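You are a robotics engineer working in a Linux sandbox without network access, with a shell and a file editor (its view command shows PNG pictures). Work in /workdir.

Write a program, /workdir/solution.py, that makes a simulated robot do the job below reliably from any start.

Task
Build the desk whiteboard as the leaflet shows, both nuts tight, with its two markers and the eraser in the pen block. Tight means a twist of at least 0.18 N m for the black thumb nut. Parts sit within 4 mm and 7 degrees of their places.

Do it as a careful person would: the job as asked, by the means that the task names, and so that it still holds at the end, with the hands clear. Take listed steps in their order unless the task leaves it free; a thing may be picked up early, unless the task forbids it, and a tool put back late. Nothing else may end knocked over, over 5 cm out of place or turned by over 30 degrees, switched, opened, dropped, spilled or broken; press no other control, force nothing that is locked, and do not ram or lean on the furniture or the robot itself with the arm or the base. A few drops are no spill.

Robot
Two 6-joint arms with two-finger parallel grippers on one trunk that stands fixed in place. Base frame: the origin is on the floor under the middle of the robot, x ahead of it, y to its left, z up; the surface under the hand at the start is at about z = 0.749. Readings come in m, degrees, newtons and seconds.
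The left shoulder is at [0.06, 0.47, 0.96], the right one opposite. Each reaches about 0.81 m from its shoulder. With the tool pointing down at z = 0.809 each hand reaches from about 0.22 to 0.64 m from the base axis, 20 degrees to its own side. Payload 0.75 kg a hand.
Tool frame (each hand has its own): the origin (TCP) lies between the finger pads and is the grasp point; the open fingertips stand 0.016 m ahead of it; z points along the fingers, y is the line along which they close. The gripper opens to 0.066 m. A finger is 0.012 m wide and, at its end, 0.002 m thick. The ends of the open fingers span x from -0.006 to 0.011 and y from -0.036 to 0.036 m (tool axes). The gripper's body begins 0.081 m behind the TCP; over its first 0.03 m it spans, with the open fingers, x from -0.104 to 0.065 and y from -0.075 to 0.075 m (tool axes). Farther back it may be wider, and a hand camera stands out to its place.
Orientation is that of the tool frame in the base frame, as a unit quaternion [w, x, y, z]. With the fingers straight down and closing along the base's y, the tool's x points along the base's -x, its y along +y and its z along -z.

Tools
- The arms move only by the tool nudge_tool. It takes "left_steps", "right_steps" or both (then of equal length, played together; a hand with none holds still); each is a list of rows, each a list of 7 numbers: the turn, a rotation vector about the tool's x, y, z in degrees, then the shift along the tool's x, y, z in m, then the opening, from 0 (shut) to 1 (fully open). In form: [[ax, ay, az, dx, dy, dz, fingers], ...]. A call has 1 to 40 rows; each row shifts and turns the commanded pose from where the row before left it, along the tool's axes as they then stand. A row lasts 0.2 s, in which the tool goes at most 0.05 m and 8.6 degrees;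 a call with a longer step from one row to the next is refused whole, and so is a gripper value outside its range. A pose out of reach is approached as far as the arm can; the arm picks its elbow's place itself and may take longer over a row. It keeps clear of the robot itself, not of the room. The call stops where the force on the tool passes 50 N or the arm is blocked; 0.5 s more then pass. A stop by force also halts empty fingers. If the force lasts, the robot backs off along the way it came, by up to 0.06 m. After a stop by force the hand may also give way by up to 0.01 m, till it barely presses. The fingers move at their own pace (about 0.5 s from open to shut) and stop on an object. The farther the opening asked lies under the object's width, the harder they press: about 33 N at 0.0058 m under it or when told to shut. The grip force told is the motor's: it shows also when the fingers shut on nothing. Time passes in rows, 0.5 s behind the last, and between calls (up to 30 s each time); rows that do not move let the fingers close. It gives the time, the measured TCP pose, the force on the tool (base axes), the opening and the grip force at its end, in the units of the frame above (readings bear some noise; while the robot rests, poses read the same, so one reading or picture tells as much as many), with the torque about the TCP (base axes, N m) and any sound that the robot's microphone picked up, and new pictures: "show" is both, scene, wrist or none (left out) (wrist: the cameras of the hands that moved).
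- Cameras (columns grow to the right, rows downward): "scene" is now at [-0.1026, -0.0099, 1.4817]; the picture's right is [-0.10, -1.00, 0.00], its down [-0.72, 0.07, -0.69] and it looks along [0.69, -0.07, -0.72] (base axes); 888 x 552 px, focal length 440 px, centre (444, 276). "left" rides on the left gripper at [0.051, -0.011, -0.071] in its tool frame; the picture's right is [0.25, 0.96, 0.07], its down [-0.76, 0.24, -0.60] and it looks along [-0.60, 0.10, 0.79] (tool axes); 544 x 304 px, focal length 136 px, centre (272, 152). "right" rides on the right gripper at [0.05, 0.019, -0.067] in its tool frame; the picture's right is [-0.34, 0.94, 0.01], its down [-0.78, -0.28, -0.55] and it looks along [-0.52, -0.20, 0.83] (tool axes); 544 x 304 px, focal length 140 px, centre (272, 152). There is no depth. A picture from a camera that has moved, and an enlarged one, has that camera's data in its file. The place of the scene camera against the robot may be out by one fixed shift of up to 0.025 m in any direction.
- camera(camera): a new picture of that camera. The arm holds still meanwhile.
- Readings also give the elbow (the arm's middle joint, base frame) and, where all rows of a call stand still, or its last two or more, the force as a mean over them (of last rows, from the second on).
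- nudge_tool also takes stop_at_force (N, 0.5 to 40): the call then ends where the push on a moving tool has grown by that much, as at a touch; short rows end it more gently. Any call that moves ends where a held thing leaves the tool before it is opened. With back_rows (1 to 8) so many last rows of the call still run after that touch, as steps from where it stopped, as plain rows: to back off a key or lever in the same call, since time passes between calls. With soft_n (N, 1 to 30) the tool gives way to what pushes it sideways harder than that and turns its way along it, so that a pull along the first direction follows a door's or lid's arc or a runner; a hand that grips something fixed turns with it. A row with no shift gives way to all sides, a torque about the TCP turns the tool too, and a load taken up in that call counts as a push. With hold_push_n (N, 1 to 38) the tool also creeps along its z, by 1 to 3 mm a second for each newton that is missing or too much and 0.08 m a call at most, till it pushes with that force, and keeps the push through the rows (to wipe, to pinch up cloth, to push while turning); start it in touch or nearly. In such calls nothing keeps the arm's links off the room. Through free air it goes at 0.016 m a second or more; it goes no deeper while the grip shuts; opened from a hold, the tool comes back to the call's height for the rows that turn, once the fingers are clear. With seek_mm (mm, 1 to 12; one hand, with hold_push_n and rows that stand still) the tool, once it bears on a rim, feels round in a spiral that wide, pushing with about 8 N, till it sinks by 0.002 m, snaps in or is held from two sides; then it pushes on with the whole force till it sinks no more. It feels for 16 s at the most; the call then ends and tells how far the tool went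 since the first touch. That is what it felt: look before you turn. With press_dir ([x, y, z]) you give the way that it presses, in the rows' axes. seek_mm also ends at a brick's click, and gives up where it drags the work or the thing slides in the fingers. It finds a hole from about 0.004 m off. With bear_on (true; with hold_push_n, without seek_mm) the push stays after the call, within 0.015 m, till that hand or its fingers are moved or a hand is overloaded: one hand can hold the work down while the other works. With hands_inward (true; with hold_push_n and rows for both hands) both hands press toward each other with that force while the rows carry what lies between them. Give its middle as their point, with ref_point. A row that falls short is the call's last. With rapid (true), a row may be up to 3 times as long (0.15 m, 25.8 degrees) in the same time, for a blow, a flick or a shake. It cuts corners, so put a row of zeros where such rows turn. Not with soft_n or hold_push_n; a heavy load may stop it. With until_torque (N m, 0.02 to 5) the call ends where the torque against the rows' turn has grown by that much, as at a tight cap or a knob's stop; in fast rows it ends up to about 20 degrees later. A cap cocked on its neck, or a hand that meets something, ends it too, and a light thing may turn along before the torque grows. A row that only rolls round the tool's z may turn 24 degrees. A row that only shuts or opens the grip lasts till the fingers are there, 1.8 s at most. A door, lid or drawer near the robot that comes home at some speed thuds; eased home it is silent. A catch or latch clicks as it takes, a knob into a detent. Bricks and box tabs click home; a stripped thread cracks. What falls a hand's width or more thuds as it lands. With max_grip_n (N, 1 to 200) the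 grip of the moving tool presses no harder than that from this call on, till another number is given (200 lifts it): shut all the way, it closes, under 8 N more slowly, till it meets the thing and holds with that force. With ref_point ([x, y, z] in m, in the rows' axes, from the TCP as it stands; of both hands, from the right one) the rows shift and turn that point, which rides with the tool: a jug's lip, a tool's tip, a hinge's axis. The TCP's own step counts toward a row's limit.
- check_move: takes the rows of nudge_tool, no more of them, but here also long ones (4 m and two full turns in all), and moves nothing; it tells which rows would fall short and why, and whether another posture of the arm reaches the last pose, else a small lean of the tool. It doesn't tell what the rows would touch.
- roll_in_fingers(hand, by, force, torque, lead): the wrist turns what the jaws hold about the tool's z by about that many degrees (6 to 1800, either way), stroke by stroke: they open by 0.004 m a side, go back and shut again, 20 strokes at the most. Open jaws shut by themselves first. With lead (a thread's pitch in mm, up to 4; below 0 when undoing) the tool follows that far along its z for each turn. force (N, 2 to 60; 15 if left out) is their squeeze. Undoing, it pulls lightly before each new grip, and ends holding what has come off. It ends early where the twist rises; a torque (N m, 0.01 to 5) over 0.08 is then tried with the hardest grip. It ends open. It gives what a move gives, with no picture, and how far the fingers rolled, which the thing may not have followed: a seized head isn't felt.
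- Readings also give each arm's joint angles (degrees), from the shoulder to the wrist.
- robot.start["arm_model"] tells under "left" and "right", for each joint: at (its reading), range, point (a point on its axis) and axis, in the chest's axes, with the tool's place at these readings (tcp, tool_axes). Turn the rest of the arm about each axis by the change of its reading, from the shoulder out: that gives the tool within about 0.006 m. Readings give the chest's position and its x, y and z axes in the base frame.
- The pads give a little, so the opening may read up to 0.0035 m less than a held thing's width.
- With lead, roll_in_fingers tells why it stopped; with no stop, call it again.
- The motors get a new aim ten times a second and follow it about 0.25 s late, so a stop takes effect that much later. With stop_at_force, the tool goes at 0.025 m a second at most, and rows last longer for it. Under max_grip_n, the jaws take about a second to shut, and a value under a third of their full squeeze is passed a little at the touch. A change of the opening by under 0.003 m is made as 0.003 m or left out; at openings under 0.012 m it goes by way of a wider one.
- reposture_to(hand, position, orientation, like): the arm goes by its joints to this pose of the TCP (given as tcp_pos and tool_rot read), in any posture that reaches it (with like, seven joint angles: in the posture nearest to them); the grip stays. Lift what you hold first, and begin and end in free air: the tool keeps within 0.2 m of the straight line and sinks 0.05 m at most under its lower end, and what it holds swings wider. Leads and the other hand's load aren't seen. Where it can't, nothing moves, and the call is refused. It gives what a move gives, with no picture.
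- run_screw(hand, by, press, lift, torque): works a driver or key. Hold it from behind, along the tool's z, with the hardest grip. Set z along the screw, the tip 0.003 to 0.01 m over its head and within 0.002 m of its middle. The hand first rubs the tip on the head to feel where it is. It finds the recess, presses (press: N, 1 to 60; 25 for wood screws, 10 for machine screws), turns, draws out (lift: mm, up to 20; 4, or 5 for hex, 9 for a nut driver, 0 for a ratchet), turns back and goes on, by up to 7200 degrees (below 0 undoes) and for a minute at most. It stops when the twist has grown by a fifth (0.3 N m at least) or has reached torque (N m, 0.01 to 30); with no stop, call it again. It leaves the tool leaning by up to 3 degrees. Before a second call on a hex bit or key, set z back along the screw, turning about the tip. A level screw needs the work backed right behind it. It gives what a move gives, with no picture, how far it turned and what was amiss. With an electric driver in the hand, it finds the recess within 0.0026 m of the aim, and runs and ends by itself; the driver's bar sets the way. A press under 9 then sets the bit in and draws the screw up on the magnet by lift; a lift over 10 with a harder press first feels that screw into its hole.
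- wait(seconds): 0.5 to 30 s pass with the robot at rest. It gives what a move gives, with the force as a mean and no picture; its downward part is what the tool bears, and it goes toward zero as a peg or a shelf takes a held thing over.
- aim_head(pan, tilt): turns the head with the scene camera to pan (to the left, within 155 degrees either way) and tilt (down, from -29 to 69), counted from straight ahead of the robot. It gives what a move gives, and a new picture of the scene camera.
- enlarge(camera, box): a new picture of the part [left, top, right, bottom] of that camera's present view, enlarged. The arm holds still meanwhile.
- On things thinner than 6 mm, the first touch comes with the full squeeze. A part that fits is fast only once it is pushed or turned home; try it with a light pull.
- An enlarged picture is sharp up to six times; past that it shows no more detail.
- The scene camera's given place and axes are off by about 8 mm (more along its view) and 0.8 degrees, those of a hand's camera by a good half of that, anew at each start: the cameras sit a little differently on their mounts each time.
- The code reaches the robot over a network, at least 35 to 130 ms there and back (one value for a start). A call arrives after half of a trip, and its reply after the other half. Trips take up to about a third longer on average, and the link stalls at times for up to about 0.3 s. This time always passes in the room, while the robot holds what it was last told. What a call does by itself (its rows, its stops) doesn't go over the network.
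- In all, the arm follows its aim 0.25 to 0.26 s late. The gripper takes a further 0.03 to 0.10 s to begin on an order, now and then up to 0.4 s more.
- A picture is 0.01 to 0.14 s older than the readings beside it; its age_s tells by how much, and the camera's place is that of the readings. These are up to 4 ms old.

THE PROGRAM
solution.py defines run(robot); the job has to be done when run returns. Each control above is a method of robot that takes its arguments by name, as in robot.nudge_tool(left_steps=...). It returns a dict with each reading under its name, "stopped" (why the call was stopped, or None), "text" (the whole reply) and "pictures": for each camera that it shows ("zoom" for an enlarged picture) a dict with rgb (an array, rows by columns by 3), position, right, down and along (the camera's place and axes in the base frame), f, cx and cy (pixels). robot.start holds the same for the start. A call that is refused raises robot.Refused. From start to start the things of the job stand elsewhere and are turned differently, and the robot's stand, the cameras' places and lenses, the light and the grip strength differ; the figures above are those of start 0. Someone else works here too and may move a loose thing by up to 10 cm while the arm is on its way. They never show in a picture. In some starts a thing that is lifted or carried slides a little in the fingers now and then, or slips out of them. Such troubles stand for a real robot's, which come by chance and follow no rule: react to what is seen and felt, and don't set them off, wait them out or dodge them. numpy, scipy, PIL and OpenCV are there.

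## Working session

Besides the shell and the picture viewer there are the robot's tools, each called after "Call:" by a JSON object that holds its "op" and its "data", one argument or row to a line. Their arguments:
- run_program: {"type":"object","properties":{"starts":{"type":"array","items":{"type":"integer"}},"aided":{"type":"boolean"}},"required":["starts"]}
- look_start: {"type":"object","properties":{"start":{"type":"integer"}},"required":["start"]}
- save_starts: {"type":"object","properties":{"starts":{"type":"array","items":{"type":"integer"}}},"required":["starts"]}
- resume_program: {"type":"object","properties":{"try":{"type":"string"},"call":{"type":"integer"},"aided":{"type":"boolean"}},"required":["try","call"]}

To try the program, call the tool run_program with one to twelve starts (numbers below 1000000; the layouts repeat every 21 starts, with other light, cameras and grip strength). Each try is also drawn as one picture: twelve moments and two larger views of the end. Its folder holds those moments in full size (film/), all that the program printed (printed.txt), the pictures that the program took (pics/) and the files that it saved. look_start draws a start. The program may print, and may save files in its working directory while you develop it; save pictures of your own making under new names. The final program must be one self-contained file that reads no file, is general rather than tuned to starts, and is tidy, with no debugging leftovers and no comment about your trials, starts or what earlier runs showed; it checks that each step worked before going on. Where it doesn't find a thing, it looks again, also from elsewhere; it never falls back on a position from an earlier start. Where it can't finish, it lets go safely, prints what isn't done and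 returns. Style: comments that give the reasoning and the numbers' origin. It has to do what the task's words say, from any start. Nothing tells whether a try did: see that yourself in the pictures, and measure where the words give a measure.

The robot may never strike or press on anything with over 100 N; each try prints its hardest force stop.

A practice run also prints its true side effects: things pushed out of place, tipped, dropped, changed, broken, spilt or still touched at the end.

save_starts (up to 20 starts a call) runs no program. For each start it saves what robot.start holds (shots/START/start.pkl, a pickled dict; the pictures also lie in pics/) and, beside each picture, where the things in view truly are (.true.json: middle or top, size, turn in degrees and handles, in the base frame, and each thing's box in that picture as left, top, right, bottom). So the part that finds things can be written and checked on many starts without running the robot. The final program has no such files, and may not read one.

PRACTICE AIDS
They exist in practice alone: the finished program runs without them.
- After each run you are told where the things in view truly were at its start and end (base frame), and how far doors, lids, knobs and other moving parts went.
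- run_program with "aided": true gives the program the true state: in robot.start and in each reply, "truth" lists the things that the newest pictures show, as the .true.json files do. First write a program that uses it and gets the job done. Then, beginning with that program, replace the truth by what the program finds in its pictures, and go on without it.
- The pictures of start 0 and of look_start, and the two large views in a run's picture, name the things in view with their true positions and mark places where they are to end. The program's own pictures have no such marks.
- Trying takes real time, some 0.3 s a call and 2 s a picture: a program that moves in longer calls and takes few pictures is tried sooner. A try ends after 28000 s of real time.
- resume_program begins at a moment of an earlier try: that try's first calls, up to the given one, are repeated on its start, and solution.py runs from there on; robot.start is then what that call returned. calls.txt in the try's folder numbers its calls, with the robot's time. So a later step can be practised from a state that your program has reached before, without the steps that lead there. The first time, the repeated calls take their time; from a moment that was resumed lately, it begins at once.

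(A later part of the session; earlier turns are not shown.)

```bash
cd /workdir && cat src/i_work.py exp/devrun.py exp/e10.py exp/mock.py x.sh all.sh exp/tq.py exp/dev.py
```

```text
# ----------------------------------------------------------------------------
# The handwork.
# ----------------------------------------------------------------------------
def corners(body):
    return apply(body.T, body.shape.corners)


def around(points, by):
    return np.vstack([np.reshape(points, (-1, 3)) + by * side * axis for axis in np.eye(3) for side in SIDES])


def doubt_about(body, T, cov):
    """A covariance that is given in the frame T, as one of the body's twist."""
    R = T[:3, :3]
    A = np.block([[R, np.cross(R.T, body.T[:3, 3] - T[:3, 3]).T], [0 * R, R]])
    return A @ cov @ A.T


def grip_doubt(arm, mm, degrees):
    """Between the fingertips a part can slide and swing, but hardly shift across them."""
    return doubt_about(arm.load, arm.hand.T @ pose(PAD), spread([mm, 0.6, mm], [0.5 * degrees, degrees, 0.3 * degrees]))


class Builder:
    def __init__(self, cell):
        self.cell, self.done = cell, {"foot": cell.foot}

    def log(self, arm, tag, job=None):  #DEV
        self.cell.robot.say("   ", tag, "err", tw(forward(arm.root, arm.planned), arm.hand.T), "F", np.round(arm.force), "M", arm.torque, "gap %.1f" % arm.gap, *(("h %.1f" % job.height(), "keys", ((job.keys(job.part.T) - job.keys(job.seat(job.height()))) @ self.cell.foot.T[:3, :3]).ravel()) if job else ()))  #DEV

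    def holder(self, part):
        return next((arm for arm in self.cell.arms if arm.load is part), None)

    def close_on(self, arm, T, width):
        """Bring the open fingers from their stand-off round a part, and shut them."""
        def good():
            miss = twist_between(T, arm.hand.T)
            return norm(miss[:3] @ T[:3, :3] / (2.2, 1.5, 2.2)) < 1 and norm(miss[3:]) < 1.2 * DEG

        arm.follow(arm.line(back(T, 20)), 0.9)
        self.log(arm, "near")  #DEV
        arm.follow(arm.line(back(T, 7), 6), 0.7)
        self.log(arm, "nearer")  #DEV
        arm.follow(arm.line(T, 4), 0.5)
        self.log(arm, "at")  #DEV
        if not good():
            arm.arrive(T, 6 * T[:3, 2], good, 3)
        globals().get("WIDTH", {})[arm.name] = width  #DEV
        arm.grip(0)
        self.log(arm, "shut on %.1f" % width)  #DEV
        if not -3.5 < arm.gap - width < 2.5:
            raise Setback(f"the {arm.name} fingers shut to {arm.gap:.1f} mm on a part of {width:.1f} mm")

    def withdraw(self, arm):
        arm.follow(arm.line(back(forward(arm.root, arm.planned))), 0.5)

    def take(self, job, plan):
        cell, part = self.cell, job.part
        arm, grip, width, q = plan.first_grip(lambda arm, T: 0)
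        cell.park(cell.other(arm))
        arm.opening = min(width + ROOMY, OPEN)
        globals().get("WIDTH", {})[arm.name] = 0  #DEV
        cell.go(arm, q)
        self.log(arm, "pre")  #DEV
        cell.robot.tag = "take"  #DEV
        before = part.T  #DEV
        cell.survey({part: spread([2, 2, 0.5], [0.5, 0.5, 2])},
                    [(arm.camera, corners(part), 3), (cell.eye, corners(part), 5)])
        cell.robot.say("    moved", tw(before, part.T))  #DEV
        T = part.T @ grip
        self.close_on(arm, T, width)
        part.attach(arm.hand)
        arm.load = part
        arm.follow(arm.line(up(T, job.lift), 6), 0.5)
        self.log(arm, "lifted")  #DEV
        self.check_grip(arm)

    def check_grip(self, arm):
        cell, part = self.cell, arm.load
        cell.robot.tag = "held"  #DEV
        before = part.local  #DEV
        cell.survey({part: grip_doubt(arm, 2, 4)}, [(arm.camera, corners(part), 3), (cell.eye, corners(part), 5)], 20)
        cell.robot.say("    slid", tw(pose(PAD), part.local @ inverse(before) @ pose(PAD)))  #DEV

    def hand_over(self, plan, giver):
        cell, part, taker = self.cell, giver.load, self.cell.other(giver)
        cost, grip, width, postures = plan.onward(giver, inverse(part.local), giver.gap, True)
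        if cost == np.inf:
            raise Setback(f"the {part.name} can't change hands")
        cell.robot.say("  hand over %.1f" % cost, grip[:3, 3], "z", grip[:3, 2], "y", grip[:3, 1], np.rint(np.array(postures) / DEG).tolist())  #DEV
        cell.go(giver, postures[0])
        taker.opening = min(width + ROOMY, OPEN)
        globals().get("WIDTH", {})[taker.name] = 0  #DEV
        self.check_grip(giver)
        cell.go(taker, backward(taker.base, back(part.T @ grip), np.sign(postures[1][4])))
        self.log(taker, "pre")  #DEV
        cell.robot.tag = "over"  #DEV
        cell.survey({part: grip_doubt(giver, 1, 1)},
                    [(taker.camera, corners(part), 3), (giver.camera, corners(part), 3), (cell.eye, corners(part), 5)])
        self.close_on(taker, part.T @ grip, width)
        giver.note(cell.robot.wait(seconds=0.5))
        part.attach(taker.hand)
        taker.load, giver.load = part, None
        giver.grip(giver.gap + ROOMY)
        self.withdraw(giver)
        cell.park(giver)
        self.check_grip(taker)

    def aim_at_seat(self, job, arm, mm, degrees):
        cell, part = self.cell, job.part
        spots = np.stack([job.keys(part.T), job.keys(job.seat(job.depth))], 1)
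        spots = [spots] if np.ptp(spots, axis=0).max() < 100 else spots
        views = [(arm.camera, None)] + [(camera, around(s, 22), 6) for s in spots for camera in (arm.camera, cell.eye)]
        before, mates = part.local, [m.T for m in job.mates]  #DEV
        cell.survey({part: grip_doubt(arm, mm, degrees), **job.loose_mates()}, views)
        cell.robot.say("    slid", tw(pose(PAD), part.local @ inverse(before) @ pose(PAD)), "mates", *[tw(T, m.T) for T, m in zip(mates, job.mates)])  #DEV

    def lower(self, job, arm, low):
        """Bring the part from over its place down to low over its seat."""
        def tool(height):
            return job.seat(height) @ inverse(job.part.local)

        self.cell.robot.tag = "hover"  #DEV
        self.aim_at_seat(job, arm, 1.5, 2.5)
        self.log(arm, "hover", job)  #DEV
        arm.follow(arm.line(tool(job.depth + 18)) + arm.line(tool(job.depth + 10), 5, tool(job.depth + 18)), 0.9)
        self.log(arm, "near", job)  #DEV
        self.cell.robot.tag = "near"  #DEV
        self.aim_at_seat(job, arm, 0.6, 0.6)
        arm.arrive(tool(job.depth + 3), -7 * EZ, lambda: job.sideways() < 1)
        self.log(arm, "entry", job)  #DEV
        height = job.depth - 9
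        while True:
            arm.follow(arm.line(tool(height), 5))
            self.log(arm, "to %.0f" % height, job)  #DEV
            for radius in (2, 3, 4):
                if job.height() < height + 4:
                    break
                self.wiggle(arm, tool(height), radius)
                self.log(arm, "wiggle", job)  #DEV
            if job.height() < height + 4:
                arm.learn(0.5)
            elif height > low + 12:
                self.cell.robot.tag = "stuck"  #DEV
                self.aim_at_seat(job, arm, 2, 2.5)  #DEV
                self.log(arm, "stuck", job)  #DEV
                raise Setback(f"the {job.part.name} does not go in")
            if height <= low:
                break
            height = max(low, height - 30)
        if low == 0:
            arm.follow(arm.line(tool(-job.PRESS), 4))
            self.log(arm, "pressed", job)  #DEV

    def wiggle(self, arm, T, radius):
        """Circle about a pose. A part that hangs on an edge of its lead-in then passes over its hole."""
        swell = np.minimum(1, 3 * np.sin(np.linspace(0, math.pi, 18)[1:]))
        arm.follow([arm.posture(shifted(T, radius * s * rz(0.8 * k) @ EX)) for k, s in enumerate(swell)])

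    def insert(self, job, arm, q, low):
        cell, part = self.cell, job.part
        cell.park(cell.other(arm))
        cell.go(arm, q)
        self.lower(job, arm, low)
        self.let_go(arm)
        if job.depth - low > 50:
            arm.follow(arm.line(up(forward(arm.root, arm.planned), 0.75 * (job.depth - low)), 20))
        cell.park(arm)
        part.T = job.seat(0)
        cell.robot.tag = "seated"  #DEV
        cell.survey({part: spread([0.3, 0.3, 3], [0.7, 0.7, 0.3]), **job.loose_mates()}, [(cell.eye, np.vstack([corners(b) for b in [part, *job.loose_mates()]]), 6)])
        cell.robot.say("  seated", tw(job.seat(0), part.T))  #DEV

    def let_go(self, arm):
        part = arm.load
        part.attach(self.cell.foot)
        arm.load = None
        # Ease off first, or the hand would spring on as the fingers open.
        arm.follow(arm.line(arm.hand.T))
        arm.grip(arm.gap + SNUG)
        self.log(arm, "open")  #DEV
        self.withdraw(arm)

    def bring(self, job):
        cell, part = self.cell, job.part
        plan = Plan(cell, job)
        if not self.holder(part):
            self.take(job, plan)
        for _ in range(4):
            arm = self.holder(part)
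            cost, q, low = plan.rate_building(arm, plan.grips.turns @ inverse(part.local), arm.gap)
            k = np.argmin(cost)
            cell.robot.say("  build", arm.name, "%.1f" % cost[k], "low", low[k], np.rint(q[k] / DEG))  #DEV
            if cost[k] < plan.building[cell.other(arm)].min() + 9 or cost[k] < np.inf and not job.CHANGES_HANDS:
                part.local = part.local @ inverse(plan.grips.turns[k])
                return self.insert(job, arm, q[k], low[k])
            self.hand_over(plan, arm)

    def step(self, name):
        kind, Kind, mates, place = STEPS[name]
        part = min((p for p in self.cell.parts if p.name == kind and not p.built), key=lambda p: p.T[0, 3])
        self.bring(Kind(self.cell, part, [self.done[m] for m in mates], place))
        part.built, self.done[name] = True, part

import pickle,time,os,json,sys,traceback
np.set_printoptions(precision=2,suppress=True,linewidth=200)
def draw(fit,pic,k=1,gamma=0.7):
    im=np.clip(255*(pic.rgb[...,::-1]/255.)**gamma,0,255).astype(np.uint8);im=cv2.resize(im,None,fx=k,fy=k,interpolation=cv2.INTER_CUBIC)
    for p in (fit.probes if fit else []):
        if p.picture is pic:
            for uv,a in zip(p.uv,p.agreement()):
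                cv2.circle(im,tuple(int(x) for x in np.rint(((uv+.5)*k-.5)*8)),8,(0,255,0) if a>.5 else (0,200,255) if a>.2 else (0,0,255),-1,cv2.LINE_AA,3)
    return im
def tw(A,B): return twist_between(A,B)*[1,1,1,1/DEG,1/DEG,1/DEG]
class Logged:
    def __init__(s,robot):
        s._r=robot;s.start=robot.start;s.Refused=robot.Refused;s.log=[];s.tag='';s.extra={};s.out=open('out.txt','w');s.t=0;s.truth=[];s.t0=time.time();s.base=0;s.cell=None
        os.makedirs('fit',exist_ok=True)
    def say(s,*a):
        print('[%d t%.0f w%.0f c%.0f]'%(s.base+len(s.log),s.t,time.time()-s.t0,time.process_time()),*a,file=s.out);s.out.flush()
    def fitlog(s,tag,fit,pics,text=''):
        if fit: s.say('  fit',tag,'sup %.2f %d'%fit.support(),text)
        ims=[draw(fit,p) for p in pics];ims=[cv2.resize(i,(700,int(700*i.shape[0]/i.shape[1])),interpolation=cv2.INTER_AREA if i.shape[1]>700 else cv2.INTER_CUBIC) for i in ims]
        G=np.zeros((436*((len(ims)+1)//2),1400 if len(ims)>1 else 700,3),np.uint8)
        for k,i in enumerate(ims): G[k//2*436:k//2*436+min(436,i.shape[0]),k%2*700:k%2*700+700]=i[:436]
        cv2.imwrite('fit/%04d_%s.jpg'%(s.base+len(s.log),tag.replace(' ','_')),G,[cv2.IMWRITE_JPEG_QUALITY,85])
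    def __getattr__(s,name):
        f=getattr(s._r,name)
        def call(**k):
            t0=time.time();r=f(**k);s.t=r.get('t',s.t);s.last=r
            s.log.append(dict(n=s.base+len(s.log)+1,name=name,tag=s.tag,args=k,extra=dict(s.extra),r={a:b for a,b in r.items() if a!='pictures'},dt=time.time()-t0,pics={c:{a:b for a,b in p.items() if a!='rgb'} for c,p in r.get('pictures',{}).items()}))
            if r.get('truth'): s.truth=r['truth']
            odd=[l for l in r['text'].split('\n') if l and not l.startswith(('t:','left_','right_','chest','head pan','left joints','right joints','taken')) and 'of its own' not in l]
            if odd: s.say('  !!',name,odd)
            return r
        return call
    def save(s): pickle.dump(({a:({c:{x:y for x,y in p.items() if x!='rgb'} for c,p in b.items()} if a=='pictures' else b) for a,b in s.start.items()},s.log),open('log.pkl','wb'))
    def checkpoint(s,cell,tag):
        class P(pickle.Pickler):
            def persistent_id(_,o):
                if o is s: return 'robot'
                n=getattr(o,'__name__',None) if callable(o) else None
                if isinstance(n,str) and globals().get(n) is o and getattr(o,'__module__',None)==Body.__module__: return n
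        P(open('state_%s_%d.pkl'%(tag.replace(' ','_'),s.base+len(s.log)),'wb')).dump(cell);s.save()
    def restore(s,path):
        class U(pickle.Unpickler):
            def persistent_load(_,n): return s if n=='robot' else globals()[n]
        s.base=int(path.split('_')[-1][:-4]);return U(open(path,'rb')).load()
KIND={'grooved post':'post','cross rail':'rail','cork strip':'cork','white panel':'panel','top bar':'bar','yellow sign':'sign','pen block':'block','slim blue marker':'marker','slim red marker':'marker','green eraser':'eraser','black thumb nut':'nut'}
def true_pose(t):
    return pose([t['centre'][0]*1e3,t['centre'][1]*1e3,t['foot_top_z'][0]*1e3],rz((t['yaw']+(-90 if 'post' in t['name'] else 90))*DEG))
def cheat(cell,T):
    f=[t for t in T if 'foot' in t['name']][0];sc=[t for t in T if 'framing' in t['name']][0]['size'][0]/.76
    E=cell.eye.T;cell.rescale(sc);cell.foot.T=true_pose(f);cell.eye.T=E
    for t in T:
        if t['name'] in KIND and t['tilt']<2:
            k=KIND[t['name']];p=Part(t['name'].replace('slim ','') if k=='marker' else k,globals()[k+'_shape'],sc,cell.foot);p.T=true_pose(t);p.found=True;cell.parts.append(p)
def aided_start(R):
    c=Cell(R);cheat(c,R.start['truth'])
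    for a in c.arms: c.park(a)
    F=c.foot.T;r=R.aim_head(pan=math.degrees(math.atan2(F[1,3],F[0,3]+100)),tilt=45);c.eye.T=camera_pose(r['pictures']['scene'])
    c.parts=[];cheat(c,R.start['truth']+[t for t in r['truth'] if not any(t['name']==u['name'] and norm(np.subtract(t['centre'],u['centre']))<.01 for u in R.start['truth'])])
    B=c.things();p=c.snap(c.eye,c.spot(-60,0,30),1.7)
    Fit([p],B,B,{c.eye:spread(15,1.2)},tries=24)
    P=[c.snap(c.eye,c.spot(-60,y,30),3) for y in (200,-200)];f=Fit(P,B,B,{c.eye:spread(3,.3)})
    for b in B[2:]: Fit(P,[b],B,{b:spread([1,1,.05],[.1,.1,.6])},tries=4)
    f=Fit(P,B,B,{c.eye:spread(3,.3)});R.fitlog('scene',f,P)
    c.calibration=Calibration(c);R.say('foot vs truth',tw(F,c.foot.T),c.scale)
    for a in c.arms: c.tour(a,lambda p:None);R.say('foot vs truth',tw(F,c.foot.T),c.scale,'zero',a.zero/DEG,'sd',np.sqrt(np.diag(c.calibration.doubt(a)))*[1,1,1,57,57,57])
    R.checkpoint(c,'cal');return c
def run(robot):
    R=Logged(robot)
    try: main(R)
    except Exception as e: R.say('CRASH',repr(e),' < '.join('%s:%d'%(f.name,f.lineno) for f in traceback.extract_tb(e.__traceback__)[::-1]))
    R.save()
def main(R):
    c=aided_start(R);b=Builder(c)
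    for name in STEPS:
        if 'nut' in name: continue
        R.say('=====',name);b.step(name);R.checkpoint(b,name)
# kinematic stand-in: python3 exp/mock.py START  (runs solution.py with blind fits)
import sys,os,pickle,glob
n=int(sys.argv[1]);os.makedirs('/tmp/mock%d'%n,exist_ok=True);os.chdir('/tmp/mock%d'%n)
exec(compile(open('/workdir/solution.py').read(),'/workdir/solution.py','exec'))
MOCK=True
S=pickle.load(open('/workdir/shots/%d/start.pkl'%n,'rb'))
s0,L0=pickle.load(open(glob.glob('/workdir/runs/00[89]_start%d'%n)[0]+'/log.pkl','rb'));TR=[]
for r in [s0]+[l['r'] for l in L0]:
    for t in r.get('truth',[]):
        if 'size' in t and not any(t['name']==u['name'] and t['centre']==u['centre'] for u in TR): TR.append(t)
S['truth']=TR
class Mock:
    class Refused(Exception): pass
    def __init__(s):
        s.start=S;s.A={k:Arm(s,k) for k in ('left','right')};s.q={k:a.aim for k,a in s.A.items()};s.g={k:.066 for k in s.A};s.t=0;s.r=dict(s.q)
    def rep(s,**k):
        r=dict(stopped=None,text='',t=s.t,truth=TR,pictures={});r.update(k)
        for h,a in s.A.items():
            T=forward(a.nominal,s.r[h]);x,y,z,w=Rotation.from_matrix(T[:3,:3]).as_quat()
            r.update({h+'_tcp_pos':T[:3,3]/1e3,h+'_tool_rot':[w,x,y,z],h+'_joint angles':a.to_readings(s.r[h]),h+'_finger_gap':s.g[h],h+'_ft_force':[0,0,0],h+'_ft_torque':[0,0,0]})
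        return r
    def to(s,h,q): s.q[h]=q;m=q+SAG*reach(q);s.r[h]=np.clip(s.r[h],m-BAND,m+BAND)
    def nudge_tool(s,**k):
        for h,a in s.A.items():
            for r in k.get(h+'_steps',[]):
                assert norm(r[:3])<8.6 and norm(r[3:6])<.05 and 0<=r[6]<=1,r
                s.to(h,backward(a.nominal,forward(a.nominal,s.q[h])@pose(np.array(r[3:6])*1e3,rotation(np.array(r[:3])*DEG)),np.sign(s.q[h][4])));s.t+=.2
                s.g[h]=max(r[6]*.066,WIDTH.get(h,0)/1e3)
        s.t+=.6;return s.rep()
    def reposture_to(s,hand,position,orientation,like): s.to(hand,s.A[hand].from_readings(like));s.t+=1.5;return s.rep()
    def aim_head(s,**k): return s.rep(pictures=S['pictures'])
    def wait(s,seconds): s.t+=seconds;return s.rep()
    def camera(s,camera): return dict(text='',pictures={camera:S['pictures'][camera]})
    def enlarge(s,camera,box):
        p=dict(S['pictures'][camera]);z=p['rgb'].shape[1]/(box[2]-box[0]);p.update(f=p['f']*z,cx=(p['cx']-box[0])*z,cy=(p['cy']-box[1])*z);return dict(text='',pictures={'zoom':p})
WIDTH={}
def _search(self,reach): self.offsets=np.zeros((len(self.uv),5));self.trust=np.full((len(self.uv),5),.75)
Probes.search=_search
Logged.fitlog=lambda s,tag,fit,pics,text='':s.say('  fit',tag,fit and fit.support(),text)
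Logged.checkpoint=lambda *a:None
if os.path.exists('/workdir/exp/mockx.py'): exec(open('/workdir/exp/mockx.py').read())
run(Mock())
cat src/[a-i]_*.py exp/devrun.py exp/$1.py > solution.py
python3 -c "import ast;ast.parse(open('solution.py').read())"
export OMP_NUM_THREADS=1
echo ${@:-0 1 2 3 4 5 6 7 8 9 10 11 12 34 14 15 16 17 18 19} | tr ' ' '\n' | xargs -P2 -n1 python3 /workdir/exp/mock.py
exec(open('/workdir/exp/dev.py').read())
def replay(d):
    s,L=pickle.load(open(d+'/log.pkl','rb'))
    for p in s['pictures'].values(): p['rgb']=np.zeros((3,3,3))
    class R: start=s
    A={h:Arm(R,h) for h in ('left','right')};out=[]
    for l in L:
        for h,a in A.items():
            k=l['args'];path=[a.aim]
            if h+'_steps' in k:
                for r in k[h+'_steps']: a.aim=backward(a.nominal,forward(a.nominal,a.aim)@pose(np.array(r[3:6])*1e3,rotation(np.array(r[:3])*DEG)),np.sign(a.aim[4]));path.append(a.aim)
            elif k.get('hand')==h and 'like' in k: a.aim=a.from_readings(k['like']);path.append(a.aim)
            else: continue
            a.note(l['r']);out.append(dict(h=h,n=l['n'],name=l['name'],path=np.array(path),aim=a.aim,read=a.read,F=a.force,M=a.torque,root=a.nominal,gap=a.gap))
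    return out
if __name__=='__main__':
  for run in ('014_start5','010_start5'):
    D=[d for d in replay('runs/'+run) if d['h']=='left' and abs(d['read']-d['aim']).max()<4*DEG]
    for j in range(6):
        X=[];y=[]
        for d in D:
            J=joint_twists(d['root'],d['read']);z=forward(d['root'],d['read'])[:3,2]
            X.append([J[:3,j]@d['F']/1e3,J[3:,j]@np.cross(z*.2,d['F']),J[3:,j]@d['M'],1,reach(d['read'])/500]);y.append((d['read']-d['aim'])[j]/DEG)
        X=np.array(X);y=np.array(y);c=np.linalg.solve(X.T@X+1e-3*np.eye(5),X.T@y);print(run,j,c,'sd %.2f -> %.2f'%(y.std(),(y-X@c).std()),X.std(0))
import sys,glob,json,pickle,time,os
sys.path.insert(0,'/workdir/src');sys.path.insert(0,'/workdir/exp')
from plot import panel,grid
for _f in sorted(glob.glob('/workdir/src/[a-i]_*.py')): exec(compile(open(_f).read(),_f,'exec'))
np.set_printoptions(precision=2,suppress=True,linewidth=200)
def load(d):
    s,L=pickle.load(open(d+'/log.pkl','rb'))
    F=[f for f in sorted(glob.glob(d+'/pics/*.png')) if '/000_' not in f]
    for l in L:
        for c in sorted(l['pics']):
            l['pics'][c]['file']=F.pop(0); assert c in l['pics'][c]['file']
    return s,L
def pdata(l):
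    p=dict(list(l['pics'].values())[0]);p['rgb']=cv2.imread(p['file'])[...,::-1];return p
def camT(p):
    u,_,v=np.linalg.svd(np.array([p['right'],p['down'],p['along']]).T);return pose(np.array(p['position'])*1000,u@v)
def truth(s,L):
    T=[]
    for r in [s]+[l['r'] for l in L]:
        for t in r.get('truth',[]):
            if 'size' in t and not any(t['name']==u['name'] and t['centre']==u['centre'] for u in T): T.append(t)
    return T
def draw(fit,pic,k=1,gamma=0.7):
    im=np.clip(255*(pic.rgb[...,::-1]/255.)**gamma,0,255).astype(np.uint8);im=cv2.resize(im,None,fx=k,fy=k,interpolation=cv2.INTER_CUBIC)
    for p in fit.probes:
        if p.picture is pic:
            for uv,a in zip(p.uv,p.agreement()):
                cv2.circle(im,tuple(int(x) for x in np.rint(((uv+.5)*k-.5)*8)),8,(0,255,0) if a>.5 else (0,200,255) if a>.2 else (0,0,255),-1,cv2.LINE_AA,3)
    return im
def rect(pic,T,x0,x1,y0,y1,z,k=6,step=10):
    # view of plane z (frame T): x up, y left
    Y,X=np.meshgrid(np.arange(y1,y0,-1/k),np.arange(x1,x0,-1/k))
    uv,_=pic.project(apply(T,np.stack([X,Y,X*0+z],-1)))
    im=cv2.remap(pic.rgb[...,::-1],uv.astype('f4'),None,cv2.INTER_CUBIC);im=np.clip(255*(np.clip(im,0,255)/255.)**0.6,0,255).astype(np.uint8)
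    for x in range(int(x0//step*step),int(x1)+1,step):
        cv2.putText(im,str(x),(0,int((x1-x)*k)),0,.33,(255,255,0))
        for y in range(int(y0//step*step),int(y1)+1,step): cv2.circle(im,(int((y1-y)*k),int((x1-x)*k)),1,(0,0,255),-1)
    for y in range(int(y0//step*step),int(y1)+1,step): cv2.putText(im,str(y),(int((y1-y)*k)-8,10),0,.33,(255,255,0))
    return im
RUNS={int(d.split('start')[1]):d for d in glob.glob('/workdir/runs/00[89]_*')}
def scene_run(n):
    s,L=load(RUNS[n]);T=truth(s,L);f=[t for t in T if 'foot' in t['name']][0];sc=[t for t in T if 'framing' in t['name']][0]['size'][0]/.76
    F=pose([f['centre'][0]*1000,f['centre'][1]*1000,f['foot_top_z'][0]*1000],rz((f['yaw']+90)*DEG))
    P=[l for l in L if l['pics']];cam=Body('scene',None,camT(pdata(P[0])))
    return sc,F,T,cam,[Picture(pdata(l),cam) for l in P]
exec(open('/workdir/exp/devrun.py').read())
```

```bash
cd /workdir && grep -n "=====" runs/015_start16/out.txt runs/015_start5/out.txt; sed -n '/===== lower rail/,$p' runs/015_start16/out.txt | cut -c1-230; ls runs/015_start16/fit | tail -8
```

```text
runs/015_start16/out.txt:25:[74 t101 w84 c12] ===== left post
runs/015_start16/out.txt:57:[106 t152 w140 c13] ===== right post
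runs/015_start16/out.txt:84:[133 t189 w180 c15] ===== lower rail
runs/015_start5/out.txt:25:[72 t109 w88 c13] ===== left post
runs/015_start5/out.txt:58:[107 t164 w146 c14] ===== right post
runs/015_start5/out.txt:101:[159 t252 w232 c16] ===== lower rail
runs/015_start5/out.txt:143:[213 t338 w319 c22] ===== cork
runs/015_start5/out.txt:189:[269 t432 w415 c26] ===== upper rail
[133 t189 w180 c15] ===== lower rail
[133 t189 w182 c17]   plan rail direct [17.09   inf] take 1.0 build [3.71 5.02] best 12.7 left [ 0.   21.44 18.63] z [ 0.  0. -1.] y [-1.  0.  0.]
[134 t194 w185 c17]     pre err [-3.78  1.59 -3.26  0.4   0.92 -0.41] F [2. 0. 4.] M [0.03 0.33 0.04] gap 28.4
[136 t194 w187 c18]   fit survey take sup 0.73 1290 rail 0.67 218 trim[ 1.05 -0.04 -0.38  0.   -0.03 -0.07]
[136 t194 w187 c18]     moved [ 0.93  0.46 -0.27  0.23  0.16 -0.08]
[137 t196 w188 c18]     near err [-1.59  0.62 -2.67  0.26  0.44 -0.14] F [2. 0. 3.] M [0.04 0.3  0.05] gap 28.4
[138 t198 w188 c18]     nearer err [ 0.04 -0.22 -0.81  0.13  0.29 -0.08] F [0. 0. 5.] M [ 0.16  0.31 -0.02] gap 28.4
[139 t199 w189 c18]     at err [ 0.5  -0.5  -0.21 -0.02 -0.01 -0.02] F [ 1. -0.  5.] M [ 0.2   0.29 -0.06] gap 28.4
[140 t200 w191 c18]     shut on 13.3 err [ 0.61 -0.37 -0.33  0.1  -0.1   0.04] F [1. 0. 5.] M [0.06 0.49 0.06] gap 12.0
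[141 t202 w193 c18]     lifted err [-0.31 -0.21 -1.53 -0.19 -0.4  -0.02] F [ 1. -1. -9.] M [-0.07 -0.34 -0.01] gap 12.0
[143 t202 w194 c18]   fit survey held sup 0.73 1141 rail 0.72 162 trim[ 1.12  0.27 -0.33 -0.15  0.03 -0.07]
[143 t202 w194 c18]     slid [-2.27 -0.08  0.62 -1.13 -1.56  0.41]
[143 t202 w194 c18]   build left inf low 0.0 [0. 0. 0. 0. 0. 0.]
[143 t202 w194 c18]   hand over 11.5 [  9.14 -46.05   6.63] z [-0.87  0.5  -0.  ] y [ 0. -0. -1.] [[-35.0, 21.0, 80.0, -57.0, 60.0, -22.0], [60.0, 13.0, 73.0, -1.0, 55.0, -110.0]]
[146 t209 w200 c18]   fit survey held sup 0.75 681 rail 0.63 191 trim[ 0.11  0.76 -0.6  -0.17  0.04  0.09]
[146 t209 w200 c18]     slid [-2.45  0.27  1.    1.95  1.3  -0.39]
[149 t217 w205 c18]     pre err [ 0.21  0.02 -9.1  -1.07  0.53  0.11] F [ -7. -12.  -6.] M [ 0.22 -0.27 -0.04] gap 28.0
[152 t217 w207 c19]   fit survey over sup 0.69 693 rail 0.53 260 trim[ 0.08  0.73 -0.45 -0.28 -0.01  0.09] trim[-0.35 -0.85 -1.38  0.28 -0.13  0.02]
[153 t219 w208 c19]     near err [-0.47 -0.61 -7.63 -1.05  0.3   0.26] F [ -6. -11.  -4.] M [-0.32  0.06 -0.01] gap 28.0
[154 t220 w209 c19]     nearer err [-1.53  0.3  -1.21  0.08  0.47 -0.05] F [ -7. -12.  -4.] M [-0.34  0.12  0.  ] gap 28.0
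[155 t221 w210 c19]     at err [-0.53  0.06  0.75  0.02  0.08  0.05] F [ -6. -12.  -4.] M [-0.22  0.2   0.01] gap 28.0
[156 t222 w212 c19]     shut on 13.3 err [ 0.16  0.48  1.15  0.18 -0.09  0.1 ] F [ -6. -11.   0.] M [-0.03  0.17  0.04] gap 12.3
[162 t231 w220 c19]   fit survey held sup 0.71 360 rail 0.59 116 trim[-0.52 -1.02 -1.28  0.42 -0.27 -0.08]
[162 t231 w220 c19]     slid [-0.97 -0.25 -1.21  0.56  0.14  0.45]
[162 t231 w220 c19]   build right 4.7 low 72.0 [  54.   43.   77. -147.   35. -119.]
[168 t240 w230 c19]   fit survey hover sup 0.73 426 rail 0.63 260 post 0.86 202 post 0.75 32 trim[ 0.37  0.91 -0.92 -0.02 -0.13 -0.19]
[168 t240 w230 c19]     slid [ 1.89 -0.26  0.08  2.45 -0.2   1.64] mates [ 0.   -0.01  0.01 -0.    0.    0.07] [ 0.   -0.02  0.01  0.34  0.01  0.  ]
[168 t240 w230 c19]     hover err [ -0.62   0.07 -10.27  -0.89   0.71   0.19] F [ -9. -11.   3.] M [ 0.19 -0.17 -0.23] gap 12.3 h 179.6 keys [-0.91  3.2  -2.45 -1.64  3.22  0.  ]
[169 t242 w233 c19]     near err [-0.09 -0.16 -6.15 -0.35  0.76 -0.05] F [1. 2. 4.] M [-0.16  0.3   0.09] gap 12.3 h 164.5 keys [-0.08 -0.21 -1.03 -0.28 -0.21  0.  ]
[174 t242 w235 c20]   fit survey near sup 0.70 472 rail 0.65 257 post 0.88 198 post 0.53 95 trim[ 0.64  0.65 -1.23 -0.09  0.03 -0.34]
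[174 t242 w235 c20]     slid [ 0.01 -0.14  0.59  0.12  0.2   0.11] mates [ 0.   -0.02 -0.01 -0.   -0.02  0.02] [ 0.03  0.02  0.09 -0.22  0.25  0.01]
[175 t245 w238 c20]     arrive [-0.93 -0.09 -0.91  0.03  0.    0.34] bias [-0.01  0.55  0.58 -0.25 -0.23  0.53]
[176 t247 w241 c20]     arrive [ 0.44 -0.96 -0.1  -0.08  0.01 -0.12] bias [-0.04  0.52  0.64 -0.21 -0.23  0.47]
[177 t249 w242 c20]     arrive [ 0.22 -0.19 -2.81 -0.16 -0.09 -0.16] bias [-0.03  0.63  0.62 -0.17 -0.13  0.41]
[177 t249 w242 c20]     entry err [ 0.22 -0.19 -2.81 -0.16 -0.09 -0.16] F [-1. -1.  4.] M [-0.14  0.3   0.04] gap 12.3 h 160.8 keys [ 0.65 -0.27 -0.66  0.03 -0.26  0.  ]
[178 t250 w244 c20]     to 151 err [-1.45  0.89  5.11 -0.68 -1.12 -0.02] F [-7. -9.  7.] M [-0.41  0.26  0.02] gap 12.3 h 157.6 keys [-1.14  0.96 -3.07 -1.26  0.98  0.  ]
[179 t254 w251 c20]     wiggle err [-0.83  1.5   5.09 -0.59 -1.1  -0.05] F [ -7. -10.   6.] M [-0.35  0.04  0.13] gap 12.3 h 157.5 keys [-0.39  1.51 -2.71 -0.6   1.52  0.  ]
[180 t258 w258 c20]     wiggle err [-0.75  0.84  5.51 -0.29 -0.89 -0.26] F [ -8. -10.   4.] M [-0.05 -0.29 -0.05] gap 12.3 h 157.5 keys [ 0.2   0.85 -1.48 -0.84  0.86  0.  ]
[181 t262 w265 c20]     wiggle err [-1.52  0.83  5.07 -0.44 -1.23  0.22] F [-4. -6.  4.] M [-0.1  -0.19  0.02] gap 12.3 h 157.3 keys [-1.86  0.96 -2.23 -1.06  0.98  0.  ]
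[186 t262 w268 c20]   fit survey stuck sup 0.74 439 rail 0.69 278 post 0.85 192 post 0.69 54 trim[ 0.7   0.83 -0.8  -0.14 -0.01 -0.36]
[186 t262 w268 c20]     slid [-0.06  0.15 -2.53  1.78  2.63 -0.11] mates [-0.    0.03  0.04 -0.45 -0.01  0.05] [ 0.01 -0.01 -0.    0.19  0.12 -0.05]
[186 t262 w268 c20]     stuck err [-1.53  0.83  5.07 -0.44 -1.23  0.22] F [-4. -6.  4.] M [-0.1  -0.19  0.02] gap 12.3 h 159.2 keys [-10.79  -1.    -6.87  -0.56  -0.63   0.  ]
[186 t262 w268 c20] CRASH Setback('the rail does not go in') lower:1672 < insert:1689 < bring:1721 < step:1727 < main:1805 < run:1798
0136_survey_take.jpg
0143_survey_held.jpg
0146_survey_held.jpg
0152_survey_over.jpg
0162_survey_held.jpg
0168_survey_hover.jpg
0174_survey_near.jpg
0186_survey_stuck.jpg
```

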